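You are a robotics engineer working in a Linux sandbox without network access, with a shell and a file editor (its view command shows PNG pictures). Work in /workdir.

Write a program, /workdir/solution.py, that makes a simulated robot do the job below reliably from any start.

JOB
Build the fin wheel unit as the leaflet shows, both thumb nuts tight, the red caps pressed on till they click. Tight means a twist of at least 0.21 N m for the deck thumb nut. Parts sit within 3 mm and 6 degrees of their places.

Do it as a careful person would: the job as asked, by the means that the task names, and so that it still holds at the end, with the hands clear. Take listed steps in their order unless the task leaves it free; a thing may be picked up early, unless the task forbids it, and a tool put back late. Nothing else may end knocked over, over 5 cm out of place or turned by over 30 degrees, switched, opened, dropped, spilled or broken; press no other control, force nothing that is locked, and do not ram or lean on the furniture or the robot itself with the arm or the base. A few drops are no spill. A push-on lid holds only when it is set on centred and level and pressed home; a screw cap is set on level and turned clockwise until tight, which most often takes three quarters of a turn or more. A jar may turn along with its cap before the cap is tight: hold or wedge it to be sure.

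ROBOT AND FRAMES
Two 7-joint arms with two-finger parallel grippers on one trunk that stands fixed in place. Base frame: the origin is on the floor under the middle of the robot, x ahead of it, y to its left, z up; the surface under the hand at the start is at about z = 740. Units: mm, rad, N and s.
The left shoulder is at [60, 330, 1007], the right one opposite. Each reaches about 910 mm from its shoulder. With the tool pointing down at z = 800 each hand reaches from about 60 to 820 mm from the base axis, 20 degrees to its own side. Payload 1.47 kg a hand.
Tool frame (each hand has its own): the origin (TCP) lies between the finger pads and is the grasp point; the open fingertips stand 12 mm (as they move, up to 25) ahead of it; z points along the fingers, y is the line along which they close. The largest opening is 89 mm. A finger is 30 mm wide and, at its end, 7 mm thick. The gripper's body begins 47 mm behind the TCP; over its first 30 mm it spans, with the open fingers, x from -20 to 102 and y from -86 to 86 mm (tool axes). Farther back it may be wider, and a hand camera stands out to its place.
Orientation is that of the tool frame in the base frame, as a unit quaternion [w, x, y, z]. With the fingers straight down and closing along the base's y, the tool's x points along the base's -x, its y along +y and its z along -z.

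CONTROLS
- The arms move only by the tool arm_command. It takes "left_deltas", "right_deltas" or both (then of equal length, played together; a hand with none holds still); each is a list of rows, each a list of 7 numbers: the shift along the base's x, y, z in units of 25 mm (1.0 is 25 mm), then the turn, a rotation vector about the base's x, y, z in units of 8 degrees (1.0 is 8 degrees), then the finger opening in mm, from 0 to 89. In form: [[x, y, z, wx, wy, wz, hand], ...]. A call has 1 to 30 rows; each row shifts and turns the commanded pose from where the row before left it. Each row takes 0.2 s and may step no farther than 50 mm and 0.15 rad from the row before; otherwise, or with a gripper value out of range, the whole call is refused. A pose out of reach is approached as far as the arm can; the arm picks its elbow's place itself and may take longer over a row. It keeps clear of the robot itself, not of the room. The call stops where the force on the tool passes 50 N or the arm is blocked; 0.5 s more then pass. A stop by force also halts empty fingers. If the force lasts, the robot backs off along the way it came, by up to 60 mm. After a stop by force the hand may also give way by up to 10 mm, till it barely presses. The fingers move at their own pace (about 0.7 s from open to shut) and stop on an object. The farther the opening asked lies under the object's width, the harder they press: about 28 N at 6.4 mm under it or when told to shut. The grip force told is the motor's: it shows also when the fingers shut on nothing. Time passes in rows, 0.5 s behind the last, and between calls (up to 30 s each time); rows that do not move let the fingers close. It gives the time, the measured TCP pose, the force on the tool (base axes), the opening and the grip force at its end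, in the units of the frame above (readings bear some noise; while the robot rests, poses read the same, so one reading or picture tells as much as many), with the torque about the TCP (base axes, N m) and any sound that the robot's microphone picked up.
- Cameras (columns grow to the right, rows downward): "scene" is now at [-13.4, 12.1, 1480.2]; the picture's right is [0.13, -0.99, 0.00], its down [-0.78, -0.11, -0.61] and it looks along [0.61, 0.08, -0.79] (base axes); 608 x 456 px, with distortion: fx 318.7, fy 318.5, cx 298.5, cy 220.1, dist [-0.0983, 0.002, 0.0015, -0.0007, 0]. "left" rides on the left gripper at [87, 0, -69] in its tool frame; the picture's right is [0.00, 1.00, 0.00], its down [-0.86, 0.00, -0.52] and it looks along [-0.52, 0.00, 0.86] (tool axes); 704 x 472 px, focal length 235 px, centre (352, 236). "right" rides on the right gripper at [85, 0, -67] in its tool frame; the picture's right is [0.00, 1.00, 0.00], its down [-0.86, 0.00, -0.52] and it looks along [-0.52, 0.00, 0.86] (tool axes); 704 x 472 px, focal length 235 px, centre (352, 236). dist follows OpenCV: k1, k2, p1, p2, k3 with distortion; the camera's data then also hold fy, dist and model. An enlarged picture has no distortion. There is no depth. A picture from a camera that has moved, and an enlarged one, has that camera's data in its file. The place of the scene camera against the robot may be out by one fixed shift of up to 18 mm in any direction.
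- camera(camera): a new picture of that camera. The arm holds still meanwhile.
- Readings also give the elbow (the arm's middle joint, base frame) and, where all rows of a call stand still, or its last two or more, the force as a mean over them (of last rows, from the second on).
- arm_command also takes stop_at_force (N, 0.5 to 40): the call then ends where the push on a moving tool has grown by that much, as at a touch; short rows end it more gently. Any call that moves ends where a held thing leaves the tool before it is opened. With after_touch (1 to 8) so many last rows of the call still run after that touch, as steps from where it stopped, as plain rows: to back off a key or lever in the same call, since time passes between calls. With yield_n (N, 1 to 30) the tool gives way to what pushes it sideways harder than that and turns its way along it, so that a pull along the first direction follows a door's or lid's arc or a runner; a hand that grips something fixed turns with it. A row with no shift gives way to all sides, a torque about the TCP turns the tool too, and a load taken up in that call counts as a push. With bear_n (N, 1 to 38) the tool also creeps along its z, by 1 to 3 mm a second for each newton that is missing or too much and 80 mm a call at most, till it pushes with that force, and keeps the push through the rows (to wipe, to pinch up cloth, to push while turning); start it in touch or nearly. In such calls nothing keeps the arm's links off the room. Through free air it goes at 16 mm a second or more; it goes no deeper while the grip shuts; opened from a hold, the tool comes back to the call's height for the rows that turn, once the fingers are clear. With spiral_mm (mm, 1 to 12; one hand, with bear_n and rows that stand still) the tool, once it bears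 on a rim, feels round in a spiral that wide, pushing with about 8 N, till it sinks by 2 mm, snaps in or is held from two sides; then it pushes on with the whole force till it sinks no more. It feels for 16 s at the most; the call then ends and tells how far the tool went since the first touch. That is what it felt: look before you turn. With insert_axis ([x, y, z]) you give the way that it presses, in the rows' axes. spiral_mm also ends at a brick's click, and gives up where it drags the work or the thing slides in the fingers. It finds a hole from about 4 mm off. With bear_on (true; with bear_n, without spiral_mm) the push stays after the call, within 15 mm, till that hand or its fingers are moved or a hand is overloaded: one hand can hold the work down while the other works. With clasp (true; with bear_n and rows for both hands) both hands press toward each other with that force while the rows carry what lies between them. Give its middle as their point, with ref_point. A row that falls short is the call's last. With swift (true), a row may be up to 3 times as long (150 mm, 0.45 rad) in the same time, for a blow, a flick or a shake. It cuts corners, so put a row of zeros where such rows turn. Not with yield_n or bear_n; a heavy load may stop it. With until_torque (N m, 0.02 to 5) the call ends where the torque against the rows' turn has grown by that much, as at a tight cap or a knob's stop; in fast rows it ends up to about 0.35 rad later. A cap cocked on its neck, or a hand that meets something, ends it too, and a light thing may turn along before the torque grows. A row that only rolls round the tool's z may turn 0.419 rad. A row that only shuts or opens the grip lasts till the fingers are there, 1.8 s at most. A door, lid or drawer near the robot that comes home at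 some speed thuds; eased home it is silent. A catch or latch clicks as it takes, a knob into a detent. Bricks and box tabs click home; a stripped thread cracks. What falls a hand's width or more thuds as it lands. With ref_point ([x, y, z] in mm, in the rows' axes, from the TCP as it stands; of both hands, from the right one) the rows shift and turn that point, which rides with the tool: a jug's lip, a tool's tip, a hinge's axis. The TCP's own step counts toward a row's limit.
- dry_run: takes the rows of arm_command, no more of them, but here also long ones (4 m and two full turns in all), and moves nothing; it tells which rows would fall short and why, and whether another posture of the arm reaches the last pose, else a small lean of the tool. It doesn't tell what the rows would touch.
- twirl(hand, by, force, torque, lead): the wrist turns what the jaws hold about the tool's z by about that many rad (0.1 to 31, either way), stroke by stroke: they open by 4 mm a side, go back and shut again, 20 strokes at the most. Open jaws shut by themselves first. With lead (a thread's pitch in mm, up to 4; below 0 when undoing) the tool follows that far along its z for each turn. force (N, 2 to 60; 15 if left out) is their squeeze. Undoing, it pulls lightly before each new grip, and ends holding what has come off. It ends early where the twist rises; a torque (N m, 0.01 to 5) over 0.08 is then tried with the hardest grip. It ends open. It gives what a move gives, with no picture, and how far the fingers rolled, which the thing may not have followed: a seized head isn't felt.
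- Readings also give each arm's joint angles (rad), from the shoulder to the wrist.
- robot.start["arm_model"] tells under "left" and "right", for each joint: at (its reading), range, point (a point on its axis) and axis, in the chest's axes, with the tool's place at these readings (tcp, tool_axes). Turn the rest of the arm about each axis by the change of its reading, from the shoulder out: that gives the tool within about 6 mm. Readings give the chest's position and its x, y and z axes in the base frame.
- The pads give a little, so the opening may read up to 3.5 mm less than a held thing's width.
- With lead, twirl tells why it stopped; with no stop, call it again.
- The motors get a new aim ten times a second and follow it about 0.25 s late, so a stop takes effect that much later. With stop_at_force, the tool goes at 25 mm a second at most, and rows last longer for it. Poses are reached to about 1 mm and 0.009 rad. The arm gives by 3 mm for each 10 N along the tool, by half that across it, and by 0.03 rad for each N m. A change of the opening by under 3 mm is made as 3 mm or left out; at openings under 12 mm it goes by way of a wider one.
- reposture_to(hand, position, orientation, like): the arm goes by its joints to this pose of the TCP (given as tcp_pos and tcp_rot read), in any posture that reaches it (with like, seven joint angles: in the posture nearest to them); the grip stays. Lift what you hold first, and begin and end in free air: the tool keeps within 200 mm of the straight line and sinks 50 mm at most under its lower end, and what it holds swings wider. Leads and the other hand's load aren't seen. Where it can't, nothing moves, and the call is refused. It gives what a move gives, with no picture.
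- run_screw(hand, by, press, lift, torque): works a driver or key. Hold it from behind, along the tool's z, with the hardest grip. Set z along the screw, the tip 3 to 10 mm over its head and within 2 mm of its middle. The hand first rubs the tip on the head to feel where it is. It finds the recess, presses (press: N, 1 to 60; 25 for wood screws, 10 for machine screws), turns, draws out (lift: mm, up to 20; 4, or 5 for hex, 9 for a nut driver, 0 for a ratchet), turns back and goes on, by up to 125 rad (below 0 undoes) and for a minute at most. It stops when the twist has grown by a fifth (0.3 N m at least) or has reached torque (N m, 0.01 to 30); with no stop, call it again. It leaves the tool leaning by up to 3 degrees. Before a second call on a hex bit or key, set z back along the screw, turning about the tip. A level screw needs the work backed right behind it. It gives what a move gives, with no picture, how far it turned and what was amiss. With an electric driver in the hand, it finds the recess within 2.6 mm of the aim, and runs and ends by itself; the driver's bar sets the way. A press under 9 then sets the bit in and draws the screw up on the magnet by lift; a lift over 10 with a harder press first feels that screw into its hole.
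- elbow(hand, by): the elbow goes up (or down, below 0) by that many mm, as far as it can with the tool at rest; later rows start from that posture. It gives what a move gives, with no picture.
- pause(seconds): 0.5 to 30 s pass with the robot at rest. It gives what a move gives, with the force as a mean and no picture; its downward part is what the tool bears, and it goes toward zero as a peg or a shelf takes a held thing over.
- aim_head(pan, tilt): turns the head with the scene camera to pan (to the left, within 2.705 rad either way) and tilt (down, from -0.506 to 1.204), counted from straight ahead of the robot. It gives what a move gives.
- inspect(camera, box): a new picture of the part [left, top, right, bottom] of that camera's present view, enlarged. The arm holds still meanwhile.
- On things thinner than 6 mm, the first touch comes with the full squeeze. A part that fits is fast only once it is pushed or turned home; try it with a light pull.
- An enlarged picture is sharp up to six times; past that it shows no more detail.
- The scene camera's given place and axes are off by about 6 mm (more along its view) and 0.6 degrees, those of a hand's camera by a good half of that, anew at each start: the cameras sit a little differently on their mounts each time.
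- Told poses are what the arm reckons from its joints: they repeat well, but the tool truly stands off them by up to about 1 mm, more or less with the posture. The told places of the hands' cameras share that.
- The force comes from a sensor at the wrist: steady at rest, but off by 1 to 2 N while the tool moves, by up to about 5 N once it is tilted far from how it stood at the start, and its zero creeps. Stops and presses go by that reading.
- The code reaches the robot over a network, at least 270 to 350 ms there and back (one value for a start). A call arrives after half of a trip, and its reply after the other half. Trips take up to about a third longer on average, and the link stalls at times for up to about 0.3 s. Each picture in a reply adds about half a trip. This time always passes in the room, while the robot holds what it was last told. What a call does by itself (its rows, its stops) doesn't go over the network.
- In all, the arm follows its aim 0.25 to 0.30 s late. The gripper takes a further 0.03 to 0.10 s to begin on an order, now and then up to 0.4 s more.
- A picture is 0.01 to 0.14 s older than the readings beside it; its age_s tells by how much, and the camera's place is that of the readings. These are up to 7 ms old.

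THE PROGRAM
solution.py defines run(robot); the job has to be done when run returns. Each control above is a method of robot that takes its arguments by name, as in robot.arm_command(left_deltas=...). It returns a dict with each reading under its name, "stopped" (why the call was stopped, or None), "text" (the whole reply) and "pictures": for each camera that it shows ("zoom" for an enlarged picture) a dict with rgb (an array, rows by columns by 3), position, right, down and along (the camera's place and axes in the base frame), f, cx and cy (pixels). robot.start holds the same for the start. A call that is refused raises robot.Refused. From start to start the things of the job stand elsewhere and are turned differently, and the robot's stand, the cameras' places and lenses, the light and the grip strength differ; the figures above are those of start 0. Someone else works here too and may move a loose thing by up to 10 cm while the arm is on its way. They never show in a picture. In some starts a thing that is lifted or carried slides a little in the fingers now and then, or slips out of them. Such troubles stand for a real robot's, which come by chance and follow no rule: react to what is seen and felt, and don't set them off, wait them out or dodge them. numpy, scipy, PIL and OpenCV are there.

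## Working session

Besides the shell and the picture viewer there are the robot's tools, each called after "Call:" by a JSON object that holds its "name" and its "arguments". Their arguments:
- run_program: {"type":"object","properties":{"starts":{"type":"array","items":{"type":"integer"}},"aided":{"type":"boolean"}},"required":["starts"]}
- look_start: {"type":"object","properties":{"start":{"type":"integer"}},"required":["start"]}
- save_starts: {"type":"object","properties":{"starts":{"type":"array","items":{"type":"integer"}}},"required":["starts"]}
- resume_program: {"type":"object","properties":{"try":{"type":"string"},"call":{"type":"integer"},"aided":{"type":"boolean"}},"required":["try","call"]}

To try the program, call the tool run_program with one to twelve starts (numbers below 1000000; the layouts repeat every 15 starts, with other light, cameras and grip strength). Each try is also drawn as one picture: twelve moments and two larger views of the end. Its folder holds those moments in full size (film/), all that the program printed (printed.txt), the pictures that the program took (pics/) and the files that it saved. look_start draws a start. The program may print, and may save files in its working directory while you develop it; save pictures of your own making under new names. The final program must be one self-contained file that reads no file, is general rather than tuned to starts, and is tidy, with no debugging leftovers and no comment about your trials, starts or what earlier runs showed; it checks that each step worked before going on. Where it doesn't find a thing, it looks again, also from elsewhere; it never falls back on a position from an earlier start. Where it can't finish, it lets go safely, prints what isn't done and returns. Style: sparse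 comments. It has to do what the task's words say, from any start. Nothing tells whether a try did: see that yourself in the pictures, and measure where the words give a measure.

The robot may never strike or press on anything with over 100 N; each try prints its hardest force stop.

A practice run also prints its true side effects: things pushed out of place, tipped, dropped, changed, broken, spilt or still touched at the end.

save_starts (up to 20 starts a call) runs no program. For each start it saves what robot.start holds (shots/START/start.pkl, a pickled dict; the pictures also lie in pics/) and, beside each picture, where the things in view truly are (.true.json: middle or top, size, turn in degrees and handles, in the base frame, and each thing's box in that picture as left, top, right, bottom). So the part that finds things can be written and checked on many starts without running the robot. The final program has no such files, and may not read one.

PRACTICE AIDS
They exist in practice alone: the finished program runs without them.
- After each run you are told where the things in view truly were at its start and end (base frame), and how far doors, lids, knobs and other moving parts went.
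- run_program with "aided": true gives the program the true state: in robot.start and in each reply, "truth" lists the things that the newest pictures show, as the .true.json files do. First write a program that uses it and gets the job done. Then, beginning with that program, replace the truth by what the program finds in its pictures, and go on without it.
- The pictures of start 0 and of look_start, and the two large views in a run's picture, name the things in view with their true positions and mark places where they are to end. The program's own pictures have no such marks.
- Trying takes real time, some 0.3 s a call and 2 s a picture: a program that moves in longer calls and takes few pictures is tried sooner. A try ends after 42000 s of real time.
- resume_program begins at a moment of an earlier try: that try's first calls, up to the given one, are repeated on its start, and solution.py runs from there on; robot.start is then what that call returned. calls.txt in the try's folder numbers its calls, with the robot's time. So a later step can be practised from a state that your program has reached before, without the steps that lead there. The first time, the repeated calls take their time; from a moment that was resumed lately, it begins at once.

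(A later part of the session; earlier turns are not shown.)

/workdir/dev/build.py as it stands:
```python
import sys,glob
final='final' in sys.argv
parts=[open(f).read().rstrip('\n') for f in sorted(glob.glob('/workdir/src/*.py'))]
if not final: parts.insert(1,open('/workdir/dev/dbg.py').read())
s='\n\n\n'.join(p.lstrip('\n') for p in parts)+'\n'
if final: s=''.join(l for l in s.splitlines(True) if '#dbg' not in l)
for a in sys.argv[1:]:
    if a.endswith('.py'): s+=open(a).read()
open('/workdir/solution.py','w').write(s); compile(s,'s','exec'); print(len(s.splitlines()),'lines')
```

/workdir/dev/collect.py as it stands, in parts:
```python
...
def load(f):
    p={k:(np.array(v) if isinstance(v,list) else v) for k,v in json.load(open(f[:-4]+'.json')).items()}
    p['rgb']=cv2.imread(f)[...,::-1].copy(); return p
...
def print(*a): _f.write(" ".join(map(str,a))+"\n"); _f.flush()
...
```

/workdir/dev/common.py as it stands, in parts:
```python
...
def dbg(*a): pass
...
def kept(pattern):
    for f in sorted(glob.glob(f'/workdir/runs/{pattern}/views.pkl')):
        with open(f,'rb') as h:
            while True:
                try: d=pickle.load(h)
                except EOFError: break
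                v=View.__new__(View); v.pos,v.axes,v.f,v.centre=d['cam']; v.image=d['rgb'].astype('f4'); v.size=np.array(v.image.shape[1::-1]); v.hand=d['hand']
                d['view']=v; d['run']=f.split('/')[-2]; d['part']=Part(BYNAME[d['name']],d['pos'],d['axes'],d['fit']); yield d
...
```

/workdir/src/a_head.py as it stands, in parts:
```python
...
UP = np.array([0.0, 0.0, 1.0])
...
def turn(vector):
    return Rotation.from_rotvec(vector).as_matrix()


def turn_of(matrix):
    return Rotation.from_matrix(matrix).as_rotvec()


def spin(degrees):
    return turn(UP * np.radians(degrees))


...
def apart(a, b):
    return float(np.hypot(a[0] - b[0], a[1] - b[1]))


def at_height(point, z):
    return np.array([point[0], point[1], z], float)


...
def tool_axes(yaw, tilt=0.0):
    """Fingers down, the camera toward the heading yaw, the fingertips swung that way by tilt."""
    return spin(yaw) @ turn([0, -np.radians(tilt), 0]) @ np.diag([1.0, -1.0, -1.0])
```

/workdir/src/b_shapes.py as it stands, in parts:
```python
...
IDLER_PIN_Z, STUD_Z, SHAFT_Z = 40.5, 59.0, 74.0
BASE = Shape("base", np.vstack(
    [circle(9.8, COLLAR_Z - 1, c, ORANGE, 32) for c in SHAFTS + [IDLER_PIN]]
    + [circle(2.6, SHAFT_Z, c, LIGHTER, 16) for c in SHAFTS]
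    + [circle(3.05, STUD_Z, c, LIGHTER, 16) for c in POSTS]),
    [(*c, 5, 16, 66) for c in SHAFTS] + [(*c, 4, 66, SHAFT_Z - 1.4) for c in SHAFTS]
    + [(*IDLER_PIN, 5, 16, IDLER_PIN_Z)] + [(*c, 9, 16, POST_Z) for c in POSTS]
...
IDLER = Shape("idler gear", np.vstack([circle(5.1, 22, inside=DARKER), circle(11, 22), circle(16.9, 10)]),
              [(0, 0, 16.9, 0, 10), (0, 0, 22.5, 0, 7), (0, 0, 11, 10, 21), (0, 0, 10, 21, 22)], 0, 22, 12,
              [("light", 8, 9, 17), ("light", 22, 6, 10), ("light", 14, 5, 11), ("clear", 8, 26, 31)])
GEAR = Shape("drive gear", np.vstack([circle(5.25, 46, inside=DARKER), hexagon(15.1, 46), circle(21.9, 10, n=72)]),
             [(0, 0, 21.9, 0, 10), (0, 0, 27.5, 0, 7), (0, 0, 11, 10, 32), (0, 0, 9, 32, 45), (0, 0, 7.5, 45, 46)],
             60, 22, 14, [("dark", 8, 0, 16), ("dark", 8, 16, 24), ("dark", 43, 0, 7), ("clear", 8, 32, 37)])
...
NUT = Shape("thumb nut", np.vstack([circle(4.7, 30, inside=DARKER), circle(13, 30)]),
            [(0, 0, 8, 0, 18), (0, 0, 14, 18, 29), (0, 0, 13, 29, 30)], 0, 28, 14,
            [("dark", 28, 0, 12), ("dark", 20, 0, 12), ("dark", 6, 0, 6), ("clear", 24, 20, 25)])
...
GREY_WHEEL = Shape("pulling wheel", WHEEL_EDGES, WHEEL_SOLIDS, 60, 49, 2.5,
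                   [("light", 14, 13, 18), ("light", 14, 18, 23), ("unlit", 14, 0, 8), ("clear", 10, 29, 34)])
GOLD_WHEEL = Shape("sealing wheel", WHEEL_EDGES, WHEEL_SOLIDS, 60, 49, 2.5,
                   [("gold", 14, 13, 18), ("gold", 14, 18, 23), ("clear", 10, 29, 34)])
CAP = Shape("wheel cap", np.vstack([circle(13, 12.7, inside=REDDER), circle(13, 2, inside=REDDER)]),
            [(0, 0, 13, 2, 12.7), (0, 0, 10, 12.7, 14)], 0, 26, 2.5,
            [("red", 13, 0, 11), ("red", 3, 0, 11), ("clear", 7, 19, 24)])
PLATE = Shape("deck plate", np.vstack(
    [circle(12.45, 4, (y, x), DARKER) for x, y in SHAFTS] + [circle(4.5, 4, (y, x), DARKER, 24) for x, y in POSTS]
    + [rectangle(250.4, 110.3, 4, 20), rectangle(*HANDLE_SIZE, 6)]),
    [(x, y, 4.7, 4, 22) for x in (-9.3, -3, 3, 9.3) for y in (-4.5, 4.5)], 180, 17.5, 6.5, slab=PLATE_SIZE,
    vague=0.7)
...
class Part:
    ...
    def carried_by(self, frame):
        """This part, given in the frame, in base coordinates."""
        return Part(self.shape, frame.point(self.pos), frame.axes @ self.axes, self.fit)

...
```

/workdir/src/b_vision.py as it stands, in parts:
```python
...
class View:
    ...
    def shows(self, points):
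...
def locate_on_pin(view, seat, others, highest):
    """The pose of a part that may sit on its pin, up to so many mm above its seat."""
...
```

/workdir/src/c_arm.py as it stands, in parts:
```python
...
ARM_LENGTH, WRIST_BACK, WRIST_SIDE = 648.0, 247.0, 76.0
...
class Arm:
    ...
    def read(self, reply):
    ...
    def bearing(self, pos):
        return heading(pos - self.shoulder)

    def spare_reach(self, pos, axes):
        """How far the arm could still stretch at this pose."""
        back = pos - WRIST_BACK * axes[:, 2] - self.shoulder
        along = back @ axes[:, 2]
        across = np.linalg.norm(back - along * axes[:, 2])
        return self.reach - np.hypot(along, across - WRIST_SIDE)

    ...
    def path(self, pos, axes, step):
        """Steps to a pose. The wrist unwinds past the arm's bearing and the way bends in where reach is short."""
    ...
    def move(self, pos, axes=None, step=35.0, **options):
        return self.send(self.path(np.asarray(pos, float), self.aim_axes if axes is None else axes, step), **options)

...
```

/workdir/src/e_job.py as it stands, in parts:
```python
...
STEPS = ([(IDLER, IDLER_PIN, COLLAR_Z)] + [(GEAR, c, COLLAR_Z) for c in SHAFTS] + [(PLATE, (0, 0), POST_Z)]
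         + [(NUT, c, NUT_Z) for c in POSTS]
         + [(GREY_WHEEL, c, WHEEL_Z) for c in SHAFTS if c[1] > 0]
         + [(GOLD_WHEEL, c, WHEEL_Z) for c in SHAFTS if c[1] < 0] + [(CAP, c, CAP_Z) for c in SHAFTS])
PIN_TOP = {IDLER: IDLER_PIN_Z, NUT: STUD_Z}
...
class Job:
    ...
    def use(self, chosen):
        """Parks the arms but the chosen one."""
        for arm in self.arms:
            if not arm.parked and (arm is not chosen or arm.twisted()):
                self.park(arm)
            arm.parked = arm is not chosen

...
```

View /workdir/dev/o.png

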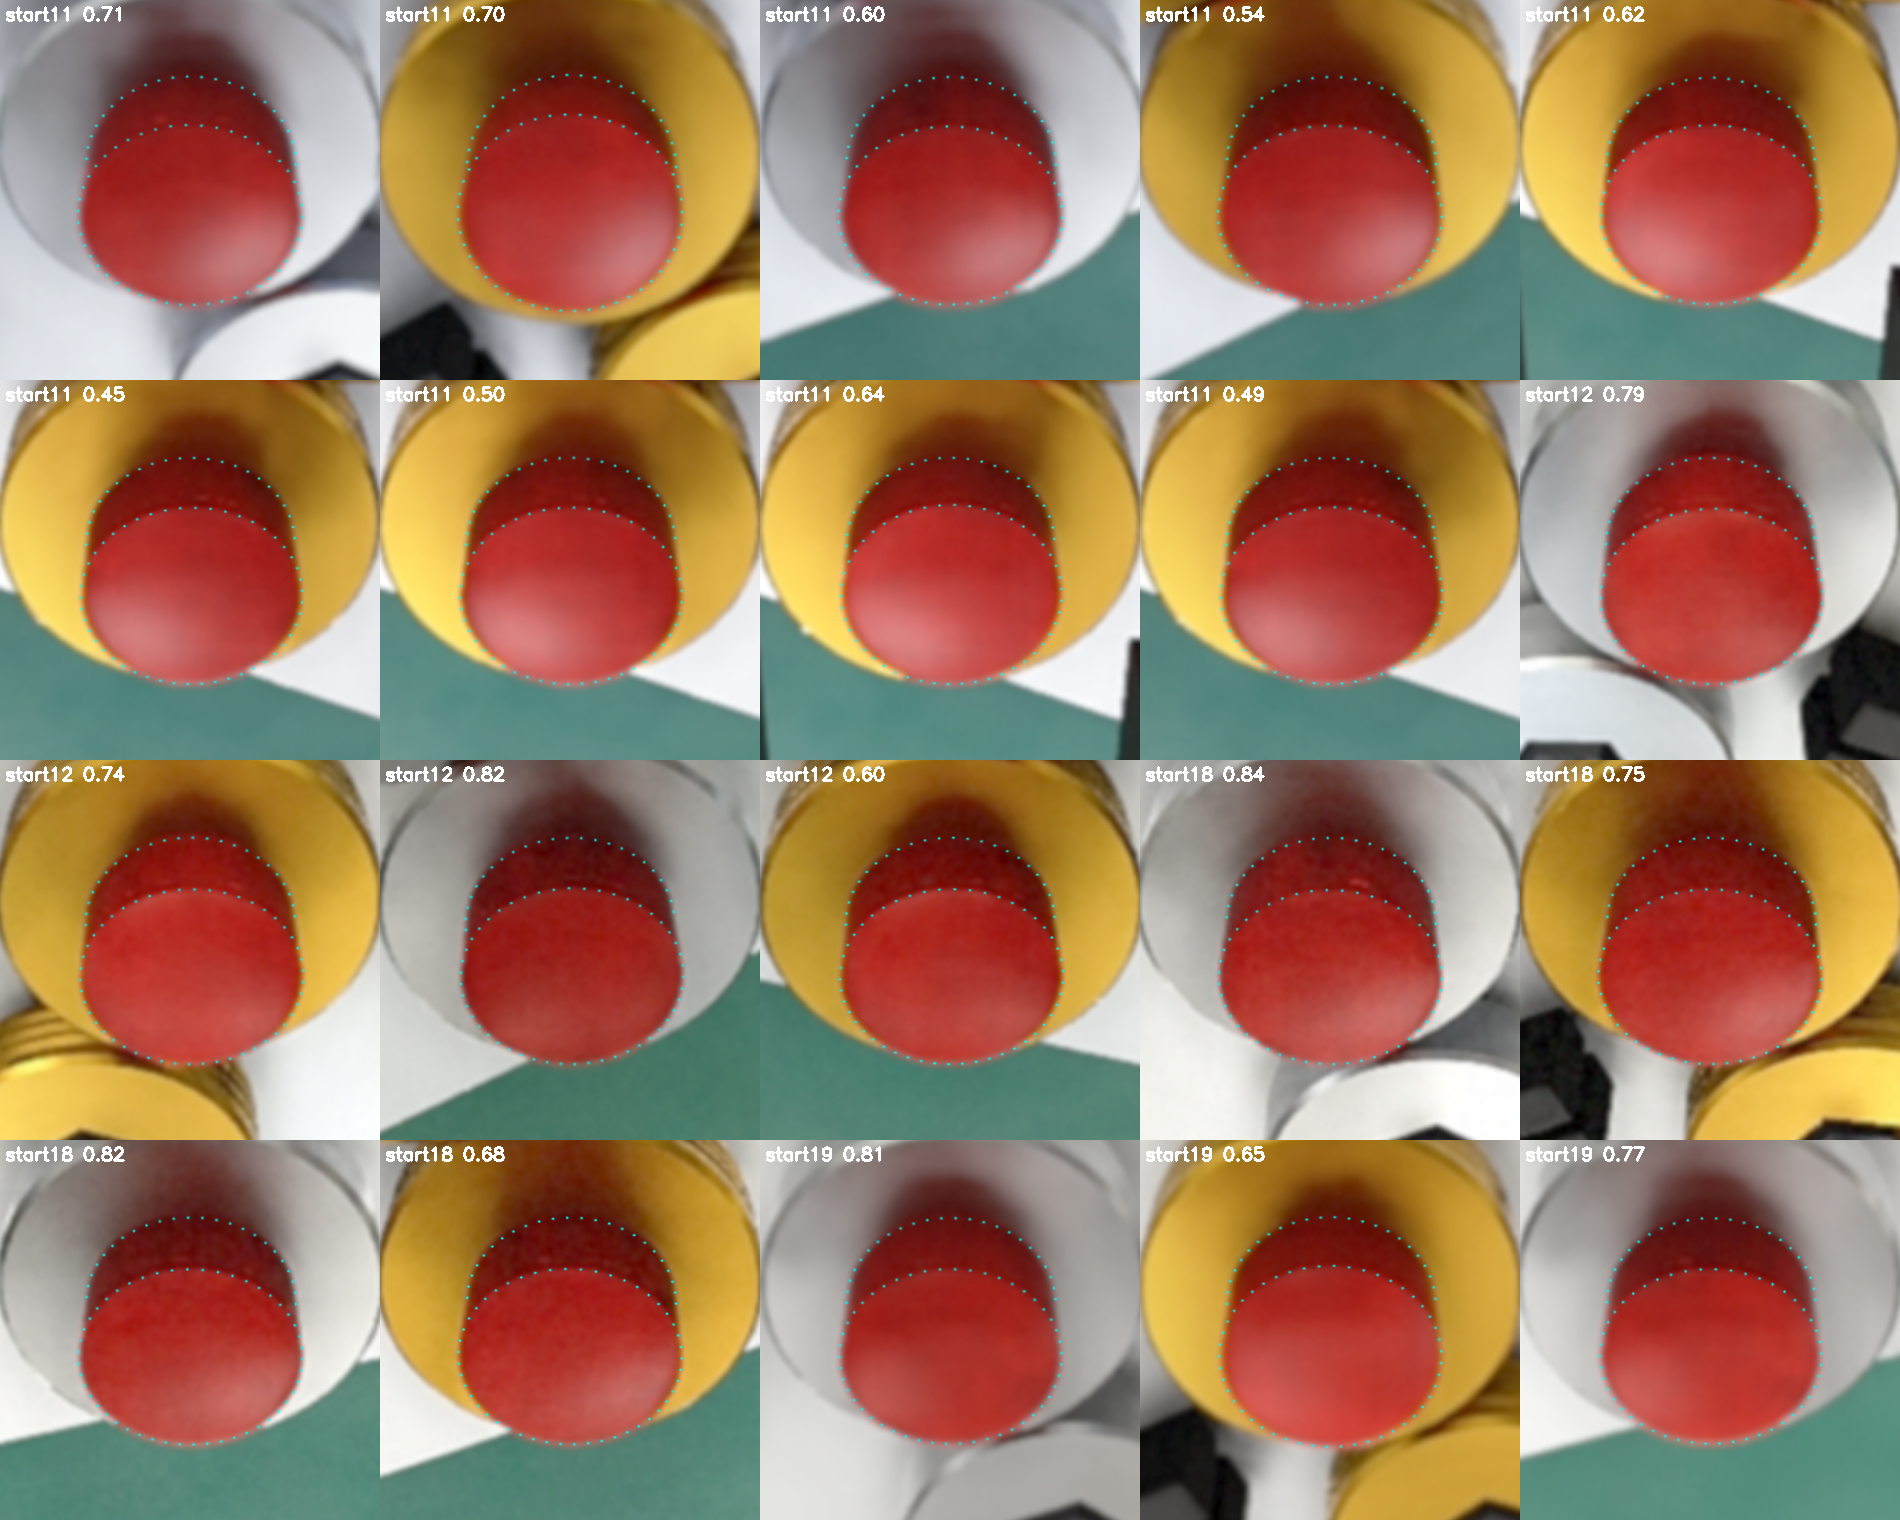

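```bash
cd /workdir && cat > /tmp/t.py <<'EOF'
exec(open('/workdir/dev/common.py').read())
import re,collections
res=collections.defaultdict(list)
COL={GEAR:'dark',NUT:'dark',IDLER:'light',GREY_WHEEL:'light',GOLD_WHEEL:'gold',CAP:'red',PLATE:'light'}
for d in kept('02[27]*'):
    if d['tag']!='placed': continue
    cal=[l for l in open(f"/workdir/runs/{d['run']}/dbg.txt") if l.startswith('cal')][-1]
    b=np.array(re.findall(r'\[([^\]]*)\]',cal)[1].split(),float); base=Part(BASE,b)
    places=[Part(s,at_height(c,h),spin(90)).carried_by(base) for s,c,h in STEPS]
    k=min((i for i in range(16) if places[i].shape.name==d['name']),key=lambda i:apart(places[i].pos,d['pos']))
    res[d['name'],1].append(d['fit'])
    for j in range(k+1,min(k+4,16)):
        p=places[j]
        if j>k+1 and p.shape is not places[k].shape: continue
        if not d['view'].shows(p.pos[None]).all(): continue
        f=locate_on_pin(d['view'],p,places[:k+1],PIN_TOP.get(p.shape,SHAFT_Z)-(p.pos[2]-740)+2)
        res[p.shape.name,0].append(f.fit)
for k in sorted(res): v=np.sort(res[k]); print(k,len(v), v[:8] if k[1] else v[-8:])
EOF
python3 /tmp/t.py
```

```text
('deck plate', 0) 15 [0.27 0.27 0.28 0.28 0.29 0.29 0.3  0.31]
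('deck plate', 1) 15 [0.72 0.83 0.86 0.89 0.89 0.9  0.9  0.9 ]
('drive gear', 0) 83 [0.16 0.17 0.17 0.17 0.18 0.18 0.18 0.19]
('drive gear', 1) 60 [0.69 0.7  0.71 0.72 0.73 0.74 0.74 0.74]
('idler gear', 1) 15 [0.61 0.63 0.66 0.67 0.67 0.69 0.69 0.7 ]
('pulling wheel', 0) 7 [0.05 0.08 0.09 0.15 0.16 0.18 0.32]
('pulling wheel', 1) 12 [0.69 0.7  0.83 0.83 0.87 0.87 0.9  0.91]
('sealing wheel', 0) 9 [0.09 0.09 0.1  0.11 0.11 0.11 0.12 0.17]
('sealing wheel', 1) 12 [0.72 0.79 0.8  0.81 0.87 0.88 0.88 0.88]
('thumb nut', 0) 10 [0. 0. 0. 0. 0. 0. 0. 0.]
('thumb nut', 1) 49 [0.56 0.57 0.57 0.57 0.6  0.6  0.6  0.6 ]
('wheel cap', 0) 33 [0.09 0.1  0.1  0.12 0.13 0.14 0.15 0.17]
('wheel cap', 1) 38 [0.45 0.45 0.49 0.49 0.5  0.52 0.52 0.53]
```

```bash
cd /workdir && python3 - <<'EOF'
import pickle,numpy as np
np.set_printoptions(precision=2,suppress=True)
s=pickle.load(open('shots/100/start.pkl','rb'))
for side in('left','right'):
    m=s['arm_model'][side]; print(side,np.array(m['range']).tolist(), np.array(m['at'])); print(np.array(m['point'])); print(np.array(m['axis']))
EOF
python3 -c "
import json,glob
t=json.load(open(sorted(glob.glob('/workdir/shots/100/pics/*scene*.true.json'))[0])); print(t if isinstance(t,dict) else t[:1]+t[8:11])" | cut -c1-1500; grep -n -i -E "left the tool" runs/027_start8/calls.txt runs/027_start19/calls.txt runs/022_start21/calls.txt | cut -c1-200; head -3 runs/027_start8/calls.txt | cut -c1-200; ls runs/027_start8 | head
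```

```text
left [[-3.05433, 3.05433], [-2.02458, 2.05949], [-3.05433, 3.05433], [-0.05236, 3.15905], [-3.05433, 3.05433], [-1.65806, 3.10669], [-3.05433, 3.05433]] [ 0.94 -0.19 -0.43  1.95 -0.08  1.37 -2.61]
[[ 60.  330.    0. ]
 [ 60.  330.    0. ]
 [ 26.7 375.8 287.5]
 [ 71.8 350.7 296.7]
 [376.5 176.1 303.3]
 [376.5 176.1 303.3]
 [441.7 137.2 206.2]]
[[ 0.    0.   -1.  ]
 [ 0.81  0.59  0.  ]
 [ 0.11 -0.16 -0.98]
 [ 0.5   0.86 -0.08]
 [-0.84  0.5   0.2 ]
 [ 0.51  0.86  0.  ]
 [ 0.   -0.    1.  ]]
right [[-3.05433, 3.05433], [-2.02458, 2.05949], [-3.05433, 3.05433], [-0.05236, 3.15905], [-3.05433, 3.05433], [-1.65806, 3.10669], [-3.05433, 3.05433]] [ 1.33 -0.69 -0.74  2.11 -0.44  1.58 -2.43]
[[  60.  -330.     0. ]
 [  60.  -330.     0. ]
 [  15.1 -511.7  225.4]
 [  56.6 -491.2  250.2]
 [ 336.6 -292.3  323.5]
 [ 336.6 -292.3  323.5]
 [ 394.  -242.5  226.5]]
[[ 0.    0.    1.  ]
 [-0.97  0.24  0.  ]
 [-0.15 -0.62  0.77]
 [-0.59  0.68  0.43]
 [ 0.76  0.66  0.01]
 [-0.66  0.76 -0.  ]
 [ 0.   -0.   -1.  ]]
{'time_s': 0.0, 'things': [{'name': 'drive gear', 'centre': [687.0, -278.0, 763.0], 'size': [55.0, 55.0, 46.0], 'yaw': -170.0, 'tilt': 0, 'foot_top_z': [740.0, 786.0], 'box': [350, 187, 369, 206]}, {'name': 'pulling wheel', 'centre': [549.0, -97.0, 747.0], 'size': [49.0, 49.0, 14.0], 'yaw': -3.0, 'tilt': 0, 'foot_top_z': [740.0, 754.0], 'box': [294, 233, 312, 251]}, {'name': 'drive gear', 'centre': [632.0, -388.0, 763.0], 'size': [55.0, 55.0, 46.0], 'yaw': 160.0, 'tilt': 0, 'foot_top_z': [740.0, 786.0], 'box': [391, 197, 412, 218]}, {'name': 'sealing wheel', 'centre': [810.0, -50.0, 747.0], 'size': [49.0, 49.0, 14.0], 'yaw': 113.0, 'tilt': 0, 'foot_top_z': [740.0, 754.0], 'box': [270, 169, 286, 183]}, {'name': 'drive gear', 'centre': [811.0, -210.0, 763.0], 'size': [55.0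, 55.0, 46.0], 'yaw': 93.0, 'tilt': 0, 'foot_top_z': [740.0, 786.0], 'box': [320, 161, 338, 179]}, {'name': 'pulling wheel', 'centre': [521.0, -10.0, 747.0], 'size': [49.0, 49.0, 14.0], 'yaw': 52.0, 'tilt': 0, 'foot_top_z': [740.0, 754.0], 'box': [260, 244, 280, 263]}, {'name': 'drive gear', 'centre': [725.0, -404.0, 763.0], 'size': [55.0, 55.0, 46.0], 'yaw': 46.0, 'tilt': 0, 'foot_top_z': [740.0, 786.0], 'box': [388, 176, 407, 195]}, {'name': 'sealing wheel', 'centre': [525.0, -233.0, 747.0], 'size': [49.0, 49.0, 14.0], 'yaw': 95.0, 'tilt': 0, 'foot_top_z': [740.0, 754.0], 'box': [347, 235, 367, 254]}, {'name': 'idler gear', 'centre': [479.0, -141.0, 751.0], 'size': [45.0, 45.0, 22.0], 'yaw': 0.0, 'tilt': 0, 
1 6.7 s arm_command
2 8.6 s arm_command
3 15.4 s arm_command
calls.txt
dbg.txt
film
film.png
pics
printed.txt
solution.py
v001.jpg
v002.jpg
v003.jpg
```

```bash
cd /workdir && cat dev/x_dry.py; cut -c1-420 runs/018_start11/dbg.txt | head -8; cut -c1-420 runs/019_start11/dbg.txt | head -8; grep -n "" runs/027_start8/calls.txt | sed -n '455,500p' | awk '{printf "%s %s %s|", $1,$2,$4} END{print ""}'; tail -22 runs/027_start8/dbg.txt | cut -c1-200
```

```text
def run(robot):
    s = robot.start
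    print(s['text'])
    side = 'left'
    def rows(pos0, ax0, poses):
        out = []
        for p, a in poses:
            out.append([*map(float, (p - pos0) / 25), *map(float, np.degrees(turn_of(a @ ax0.T)) / 8), 0.0]); pos0, ax0 = p, a
        return out
    w, x, y, z = s[side + "_tcp_rot"]; ax = Rotation.from_quat([x, y, z, w]).as_matrix(); pos = np.array(s[side + '_tcp_pos'])
    for yaw in (-90, -60, 0, 90):
        r = robot.dry_run(left_deltas=rows(pos, ax, [(np.array([640, 0, 865.]), tool_axes(yaw / 2)), (np.array([650, 0, 865.]), tool_axes(yaw)), (np.array([675, 0, 865.]), tool_axes(yaw)), (np.array([675, 0, 815.]), tool_axes(yaw))]))
        print(yaw, {k: v for k, v in r.items() if k != 'pictures'})
455:455 1367.5 arm_command|456:456 1368.9 arm_command|457:457 1369.2 inspect|458:458 1372.1 arm_command|459:459 1373.9 arm_command|460:460 1374.2 inspect|461:461 1375.7 arm_command|462:462 1379.4 arm_command|463:463 1379.7 inspect|464:464 1381.0 arm_command|465:465 1383.2 arm_command|466:466 1384.5 arm_command|467:467 1386.7 arm_command|468:468 1388.4 arm_command|469:469 1390.5 arm_command|470:470 1391.8 arm_command|471:471 1395.2 arm_command|472:472 1396.5 aim_head|473:473 1396.8 camera|474:474 1397.3 inspect|475:475 1397.8 inspect|476:476 1398.3 inspect|477:477 1402.8 arm_command|478:478 1405.0 arm_command|479:479 1405.3 inspect|480:480 1406.7 arm_command|481:481 1408.9 arm_command|482:482 1412.4 arm_command|483:483 1413.7 aim_head|484:484 1414.0 camera|485:485 1414.5 inspect|486:486 1415.0 inspect|487:487 1415.5 inspect|488:488 1419.9 arm_command|489:489 1422.1 arm_command|490:490 1422.4 inspect|491:491 1423.9 arm_command|492:492 1426.1 arm_command|493:493 1430.4 arm_command|494:494 1431.7 aim_head|495:495 1432.0 camera|496:496 1432.5 inspect|497:497 1433.0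 inspect|498:498 1433.5 inspect|499:499 1438.5 arm_command|500:500 1441.3 arm_command|
survey whe:857,240 0
  sight wheel cap [853.72 239.85 740.  ] 0.0 0.11 | true [ 0.28 -0.85  6.  ] dyaw -0.0 tilt 90 z [736.0, 770.0]
  pic 4
RETRY the wheel cap is not where it was seen
survey whe:857,240 0
  sight wheel cap [854.18 239.64 740.  ] 0.0 0.17 | true [-0.18 -0.64  6.  ] dyaw -0.0 tilt 90 z [736.0, 770.0]
  pic 5
RETRY the wheel cap is not where it was seen
survey whe:856,240 0
  sight wheel cap [853.78 238.9  740.  ] 0.0 0.13 | true [0.22 0.1  6.  ] dyaw -0.0 tilt 90 z [736.0, 770.0]
  pic 6
RETRY the wheel cap is not where it was seen
UNTWIST left [-0.665, -0.089, -0.023, 2.162, -0.002, 1.068, 0.009]
survey whe:857,240 0
  sight wheel cap [853.61 238.31 740.  ] 0.0 0.15 | true [0.39 0.69 6.  ] dyaw -0.0 tilt 90 z [736.0, 770.0]
  pic 7
RETRY the wheel cap is not where it was seen
survey whe:857,240 0
  sight wheel cap [853.4  238.34 740.  ] 0.0 0.13 | true [0.6  0.66 6.  ] dyaw -0.0 tilt 90 z [736.0, 770.0]
  pic 8
RETRY the wheel cap is not where it was seen
GAVE UP the wheel cap could not be fitted
```

```bash
cd /workdir && cut -c1-700 runs/018_start11/printed.txt | tail -5; cut -c1-700 runs/019_start11/printed.txt | tail -5; python3 -c "
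import cv2,numpy as np
a=cv2.imread('runs/027_start8/v004.jpg'); b=cv2.imread('runs/027_start8/film.png'); print(a.shape,b.shape)
cv2.imwrite('dev/o.png',a)"
```

```text
head pan, tilt: [0.0, 0.848]
-90 {'stopped': None, 'text': 'left hand would fall short: row 1, 2, 3, 4 (row 1: the arm would meet the other arm; short by 35.0 mm and 0.087 rad; no clear posture reaches the last pose from here; it does with the tool turned by [-0.262, 0.0, 0.0] rad about the base axes)', 'left hand would fall short': 'row 1, 2, 3, 4 (row 1: the arm would meet the other arm; short by 35.0 mm and 0.087 rad; no clear posture reaches the last pose from here; it does with the tool turned by [-0.262, 0.0, 0.0] rad about the base axes)'}
-60 {'stopped': None, 'text': 'left hand would fall short: row 1, 2, 3, 4 (row 1: the arm would meet the other arm; short by 35.0 mm and 0.07 rad; no clear posture reaches the last pose from here; it does with the tool turned by [-0.14, -0.506, 0.0] rad about the base axes)', 'left hand would fall short': 'row 1, 2, 3, 4 (row 1: the arm would meet the other arm; short by 35.0 mm and 0.07 rad; no clear posture reaches the last pose from here; it does with the tool turned by [-0.14, -0.506, 0.0] rad about the base axes)'}
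0 {'stopped': None, 'text': 'left hand would fall short: row 1, 2, 3, 4 (row 1: the arm would meet the other arm; short by 38.0 mm and 0.035 rad; no clear posture reaches the last pose from here; it does with the tool turned by [-0.262, 0.0, 0.0] rad about the base axes)', 'left hand would fall short': 'row 1, 2, 3, 4 (row 1: the arm would meet the other arm; short by 38.0 mm and 0.035 rad; no clear posture reaches the last pose from here; it does with the tool turned by [-0.262, 0.0, 0.0] rad about the base axes)'}
90 {'stopped': None, 'text': 'left hand would fall short: row 1, 2, 3, 4 (row 1: the arm would meet the other arm; short by 34.0 mm and 0.0 rad; no clear posture reaches the last pose from here; it does with the tool turned by [-0.262, 0.0, 0.0] rad about the base axes)', 'left hand would fall short': 'row 1, 2, 3, 4 (row 1: the arm would meet the other arm; short by 34.0 mm and 0.0 rad; no clear posture reaches the last pose from here; it does with the tool turned by [-0.262, 0.0, 0.0] rad about the base axes)'}
head pan, tilt: [0.0, 0.848]
-90 {'stopped': None, 'text': 'left hand would fall short: row 3, 4 (row 3: joint 1 at its end (1 is at the shoulder); short by 24.0 mm and 0.035 rad; another posture of the arm reaches the last pose)', 'left hand would fall short': 'row 3, 4 (row 3: joint 1 at its end (1 is at the shoulder); short by 24.0 mm and 0.035 rad; another posture of the arm reaches the last pose)'}
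-60 {'stopped': None, 'text': 'left hand would fall short: row 3, 4 (row 3: joint 1 at its end (1 is at the shoulder); short by 24.0 mm and 0.0 rad; another posture of the arm reaches the last pose)', 'left hand would fall short': 'row 3, 4 (row 3: joint 1 at its end (1 is at the shoulder); short by 24.0 mm and 0.0 rad; another posture of the arm reaches the last pose)'}
0 {'stopped': None, 'text': 'left hand would fall short: row 3, 4 (row 3: joint 1 at its end (1 is at the shoulder); short by 26.0 mm and 0.0 rad; another posture of the arm reaches the last pose)', 'left hand would fall short': 'row 3, 4 (row 3: joint 1 at its end (1 is at the shoulder); short by 26.0 mm and 0.0 rad; another posture of the arm reaches the last pose)'}
90 {'stopped': None, 'text': 'left hand would fall short: row 2, 3, 4 (row 2: joint 1 at its end (1 is at the shoulder); short by 2.0 mm and 0.122 rad; another posture of the arm reaches the last pose)', 'left hand would fall short': 'row 2, 3, 4 (row 2: joint 1 at its end (1 is at the shoulder); short by 2.0 mm and 0.122 rad; another posture of the arm reaches the last pose)'}
(472, 704, 3) (1000, 1280, 3)
```

View /workdir/dev/o.png

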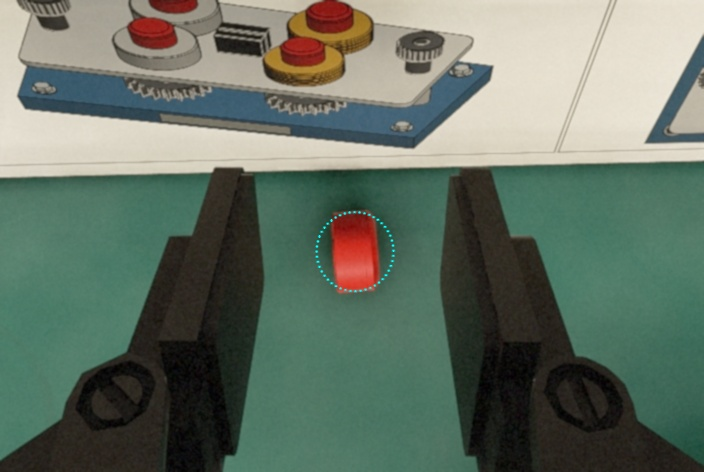

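```bash
cd /workdir && cat > dev/x_dry.py <<'EOF'


def run(robot):
    import pickle
    job = Job(robot)
    for arm in job.arms:
        arm.move([470, arm.sign * 380, 1000], tool_axes(arm.sign * 100))
    job.use(None)
    arm = job.arms[0]
    res = []
    for x, y, tilt, roll in product((440, 500, 600, 720, 830), (-150, 50, 300, 500), (-30, 60), (-120, -80, -40, 0, 40, 80, 120)):
        axes = tool_axes(arm.bearing(np.array([x, y, 0.])) + roll, tilt)
        pos = np.array([x, y, 755.]) - axes @ (0, 0, 20)
        spare = min(arm.spare_reach(pos, axes), arm.spare_reach(pos + 90 * UP, axes))
        if spare < 0: continue
        steps = arm.path(pos + 90 * UP, axes, 40)
        rows = []
        for k in range(0, len(steps), 3):
            R = np.eye(3)
            for _, r in steps[k:k + 3]: R = turn(r) @ R
            rows.append([*map(float, sum(s for s, _ in steps[k:k + 3]) / 25), *map(float, np.degrees(turn_of(R)) / 8), 50.0])
        r = robot.dry_run(left_deltas=rows + [[0, 0, -90 / 25, 0, 0, 0, 50]])
        res.append((x, y, tilt, roll, spare, pos - WRIST_BACK * axes[:, 2], len(rows), r['text']))
    pickle.dump(res, open('dry.pkl', 'wb'))
EOF
python3 dev/build.py dev/x_dry.py
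```

```text
1438 lines
```

Call:
{"name": "run_program", "arguments": {"starts": [0], "aided": true}}

```text
start 0: the program ran to its end; ended at 84 s after 185 calls; force stops 0; side effects: none; picture: runs/028_start0/film.png
truly, at the start (base frame, mm): drive gear middle [586.0, -98.0, 763.0], turned 96.0 degrees; pulling wheel middle [780.0, -29.0, 747.0], turned 52.0 degrees; drive gear middle [625.0, -315.0, 763.0], turned 164.0 degrees; sealing wheel middle [561.0, 224.0, 747.0], turned -47.0 degrees; drive gear middle [556.0, -197.0, 763.0], turned -78.0 degrees; pulling wheel middle [505.0, -53.0, 747.0], turned 84.0 degrees; drive gear middle [723.0, -124.0, 763.0], turned -127.0 degrees; sealing wheel middle [525.0, 395.0, 747.0], turned -43.0 degrees; idler gear middle [585.0, 69.0, 751.0], turned -159.0 degrees; deck plate middle [680.0, 441.0, 751.0], turned -75.0 degrees; wheel cap middle [494.0, 193.0, 747.0], turned -60.0 degrees; wheel cap middle [490.0, 261.0, 747.0], turned -4.0 degrees; wheel cap middle [698.0, 254.0, 747.0], turned -116.0 degrees; wheel cap middle [774.0, 269.0, 747.0], turned -161.0 degrees; deck thumb nut middle [454.0, -246.0, 755.0], turned -140.0 degrees; deck thumb nut middle [547.0, -293.0, 755.0], turned -42.0 degrees
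truly, at the end (base frame, mm): drive gear middle [586.0, -98.0, 763.0], turned 96.0 degrees; pulling wheel middle [780.0, -29.0, 747.0], turned 52.0 degrees; drive gear middle [625.0, -315.0, 763.0], turned 164.0 degrees; sealing wheel middle [561.0, 224.0, 747.0], turned -47.0 degrees; drive gear middle [556.0, -197.0, 763.0], turned -78.0 degrees; pulling wheel middle [505.0, -53.0, 747.0], turned 84.0 degrees; drive gear middle [723.0, -124.0, 763.0], turned -127.0 degrees; sealing wheel middle [525.0, 395.0, 747.0], turned -43.0 degrees; idler gear middle [585.0, 69.0, 751.0], turned -159.0 degrees; deck plate middle [680.0, 441.0, 751.0], turned -75.0 degrees; wheel cap middle [494.0, 193.0, 747.0], turned -60.0 degrees; wheel cap middle [490.0, 261.0, 747.0], turned -4.0 degrees; wheel cap middle [698.0, 254.0, 747.0], turned -116.0 degrees; wheel cap middle [774.0, 269.0, 747.0], turned -161.0 degrees; deck thumb nut middle [454.0, -246.0, 755.0], turned -140.0 degrees; deck thumb nut middle [547.0, -293.0, 755.0], turned -42.0 degrees
```

```bash
cd /workdir && python3 - <<'EOF'
import pickle,numpy as np,glob
r=pickle.load(open(sorted(glob.glob('runs/*/dry.pkl'))[-1],'rb')); print(len(r))
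ok=[x for x in r if 'short' not in x[-1]]; print(len(ok), ok[0][-1])
for x in r:
    if 'short' in x[-1]: print(x[:4],round(x[4]),np.round(x[5]),x[6],x[-1][28:140])
EOF
```

```text
179
178 every row is in reach
(440, 300, 60, 0) 453 [209. 318. 888.] 5 row 6 (row 6: joint 5 at its end (1 is at the shoulder); short by 45.0 mm and 0.0 rad; another posture of the ar
```

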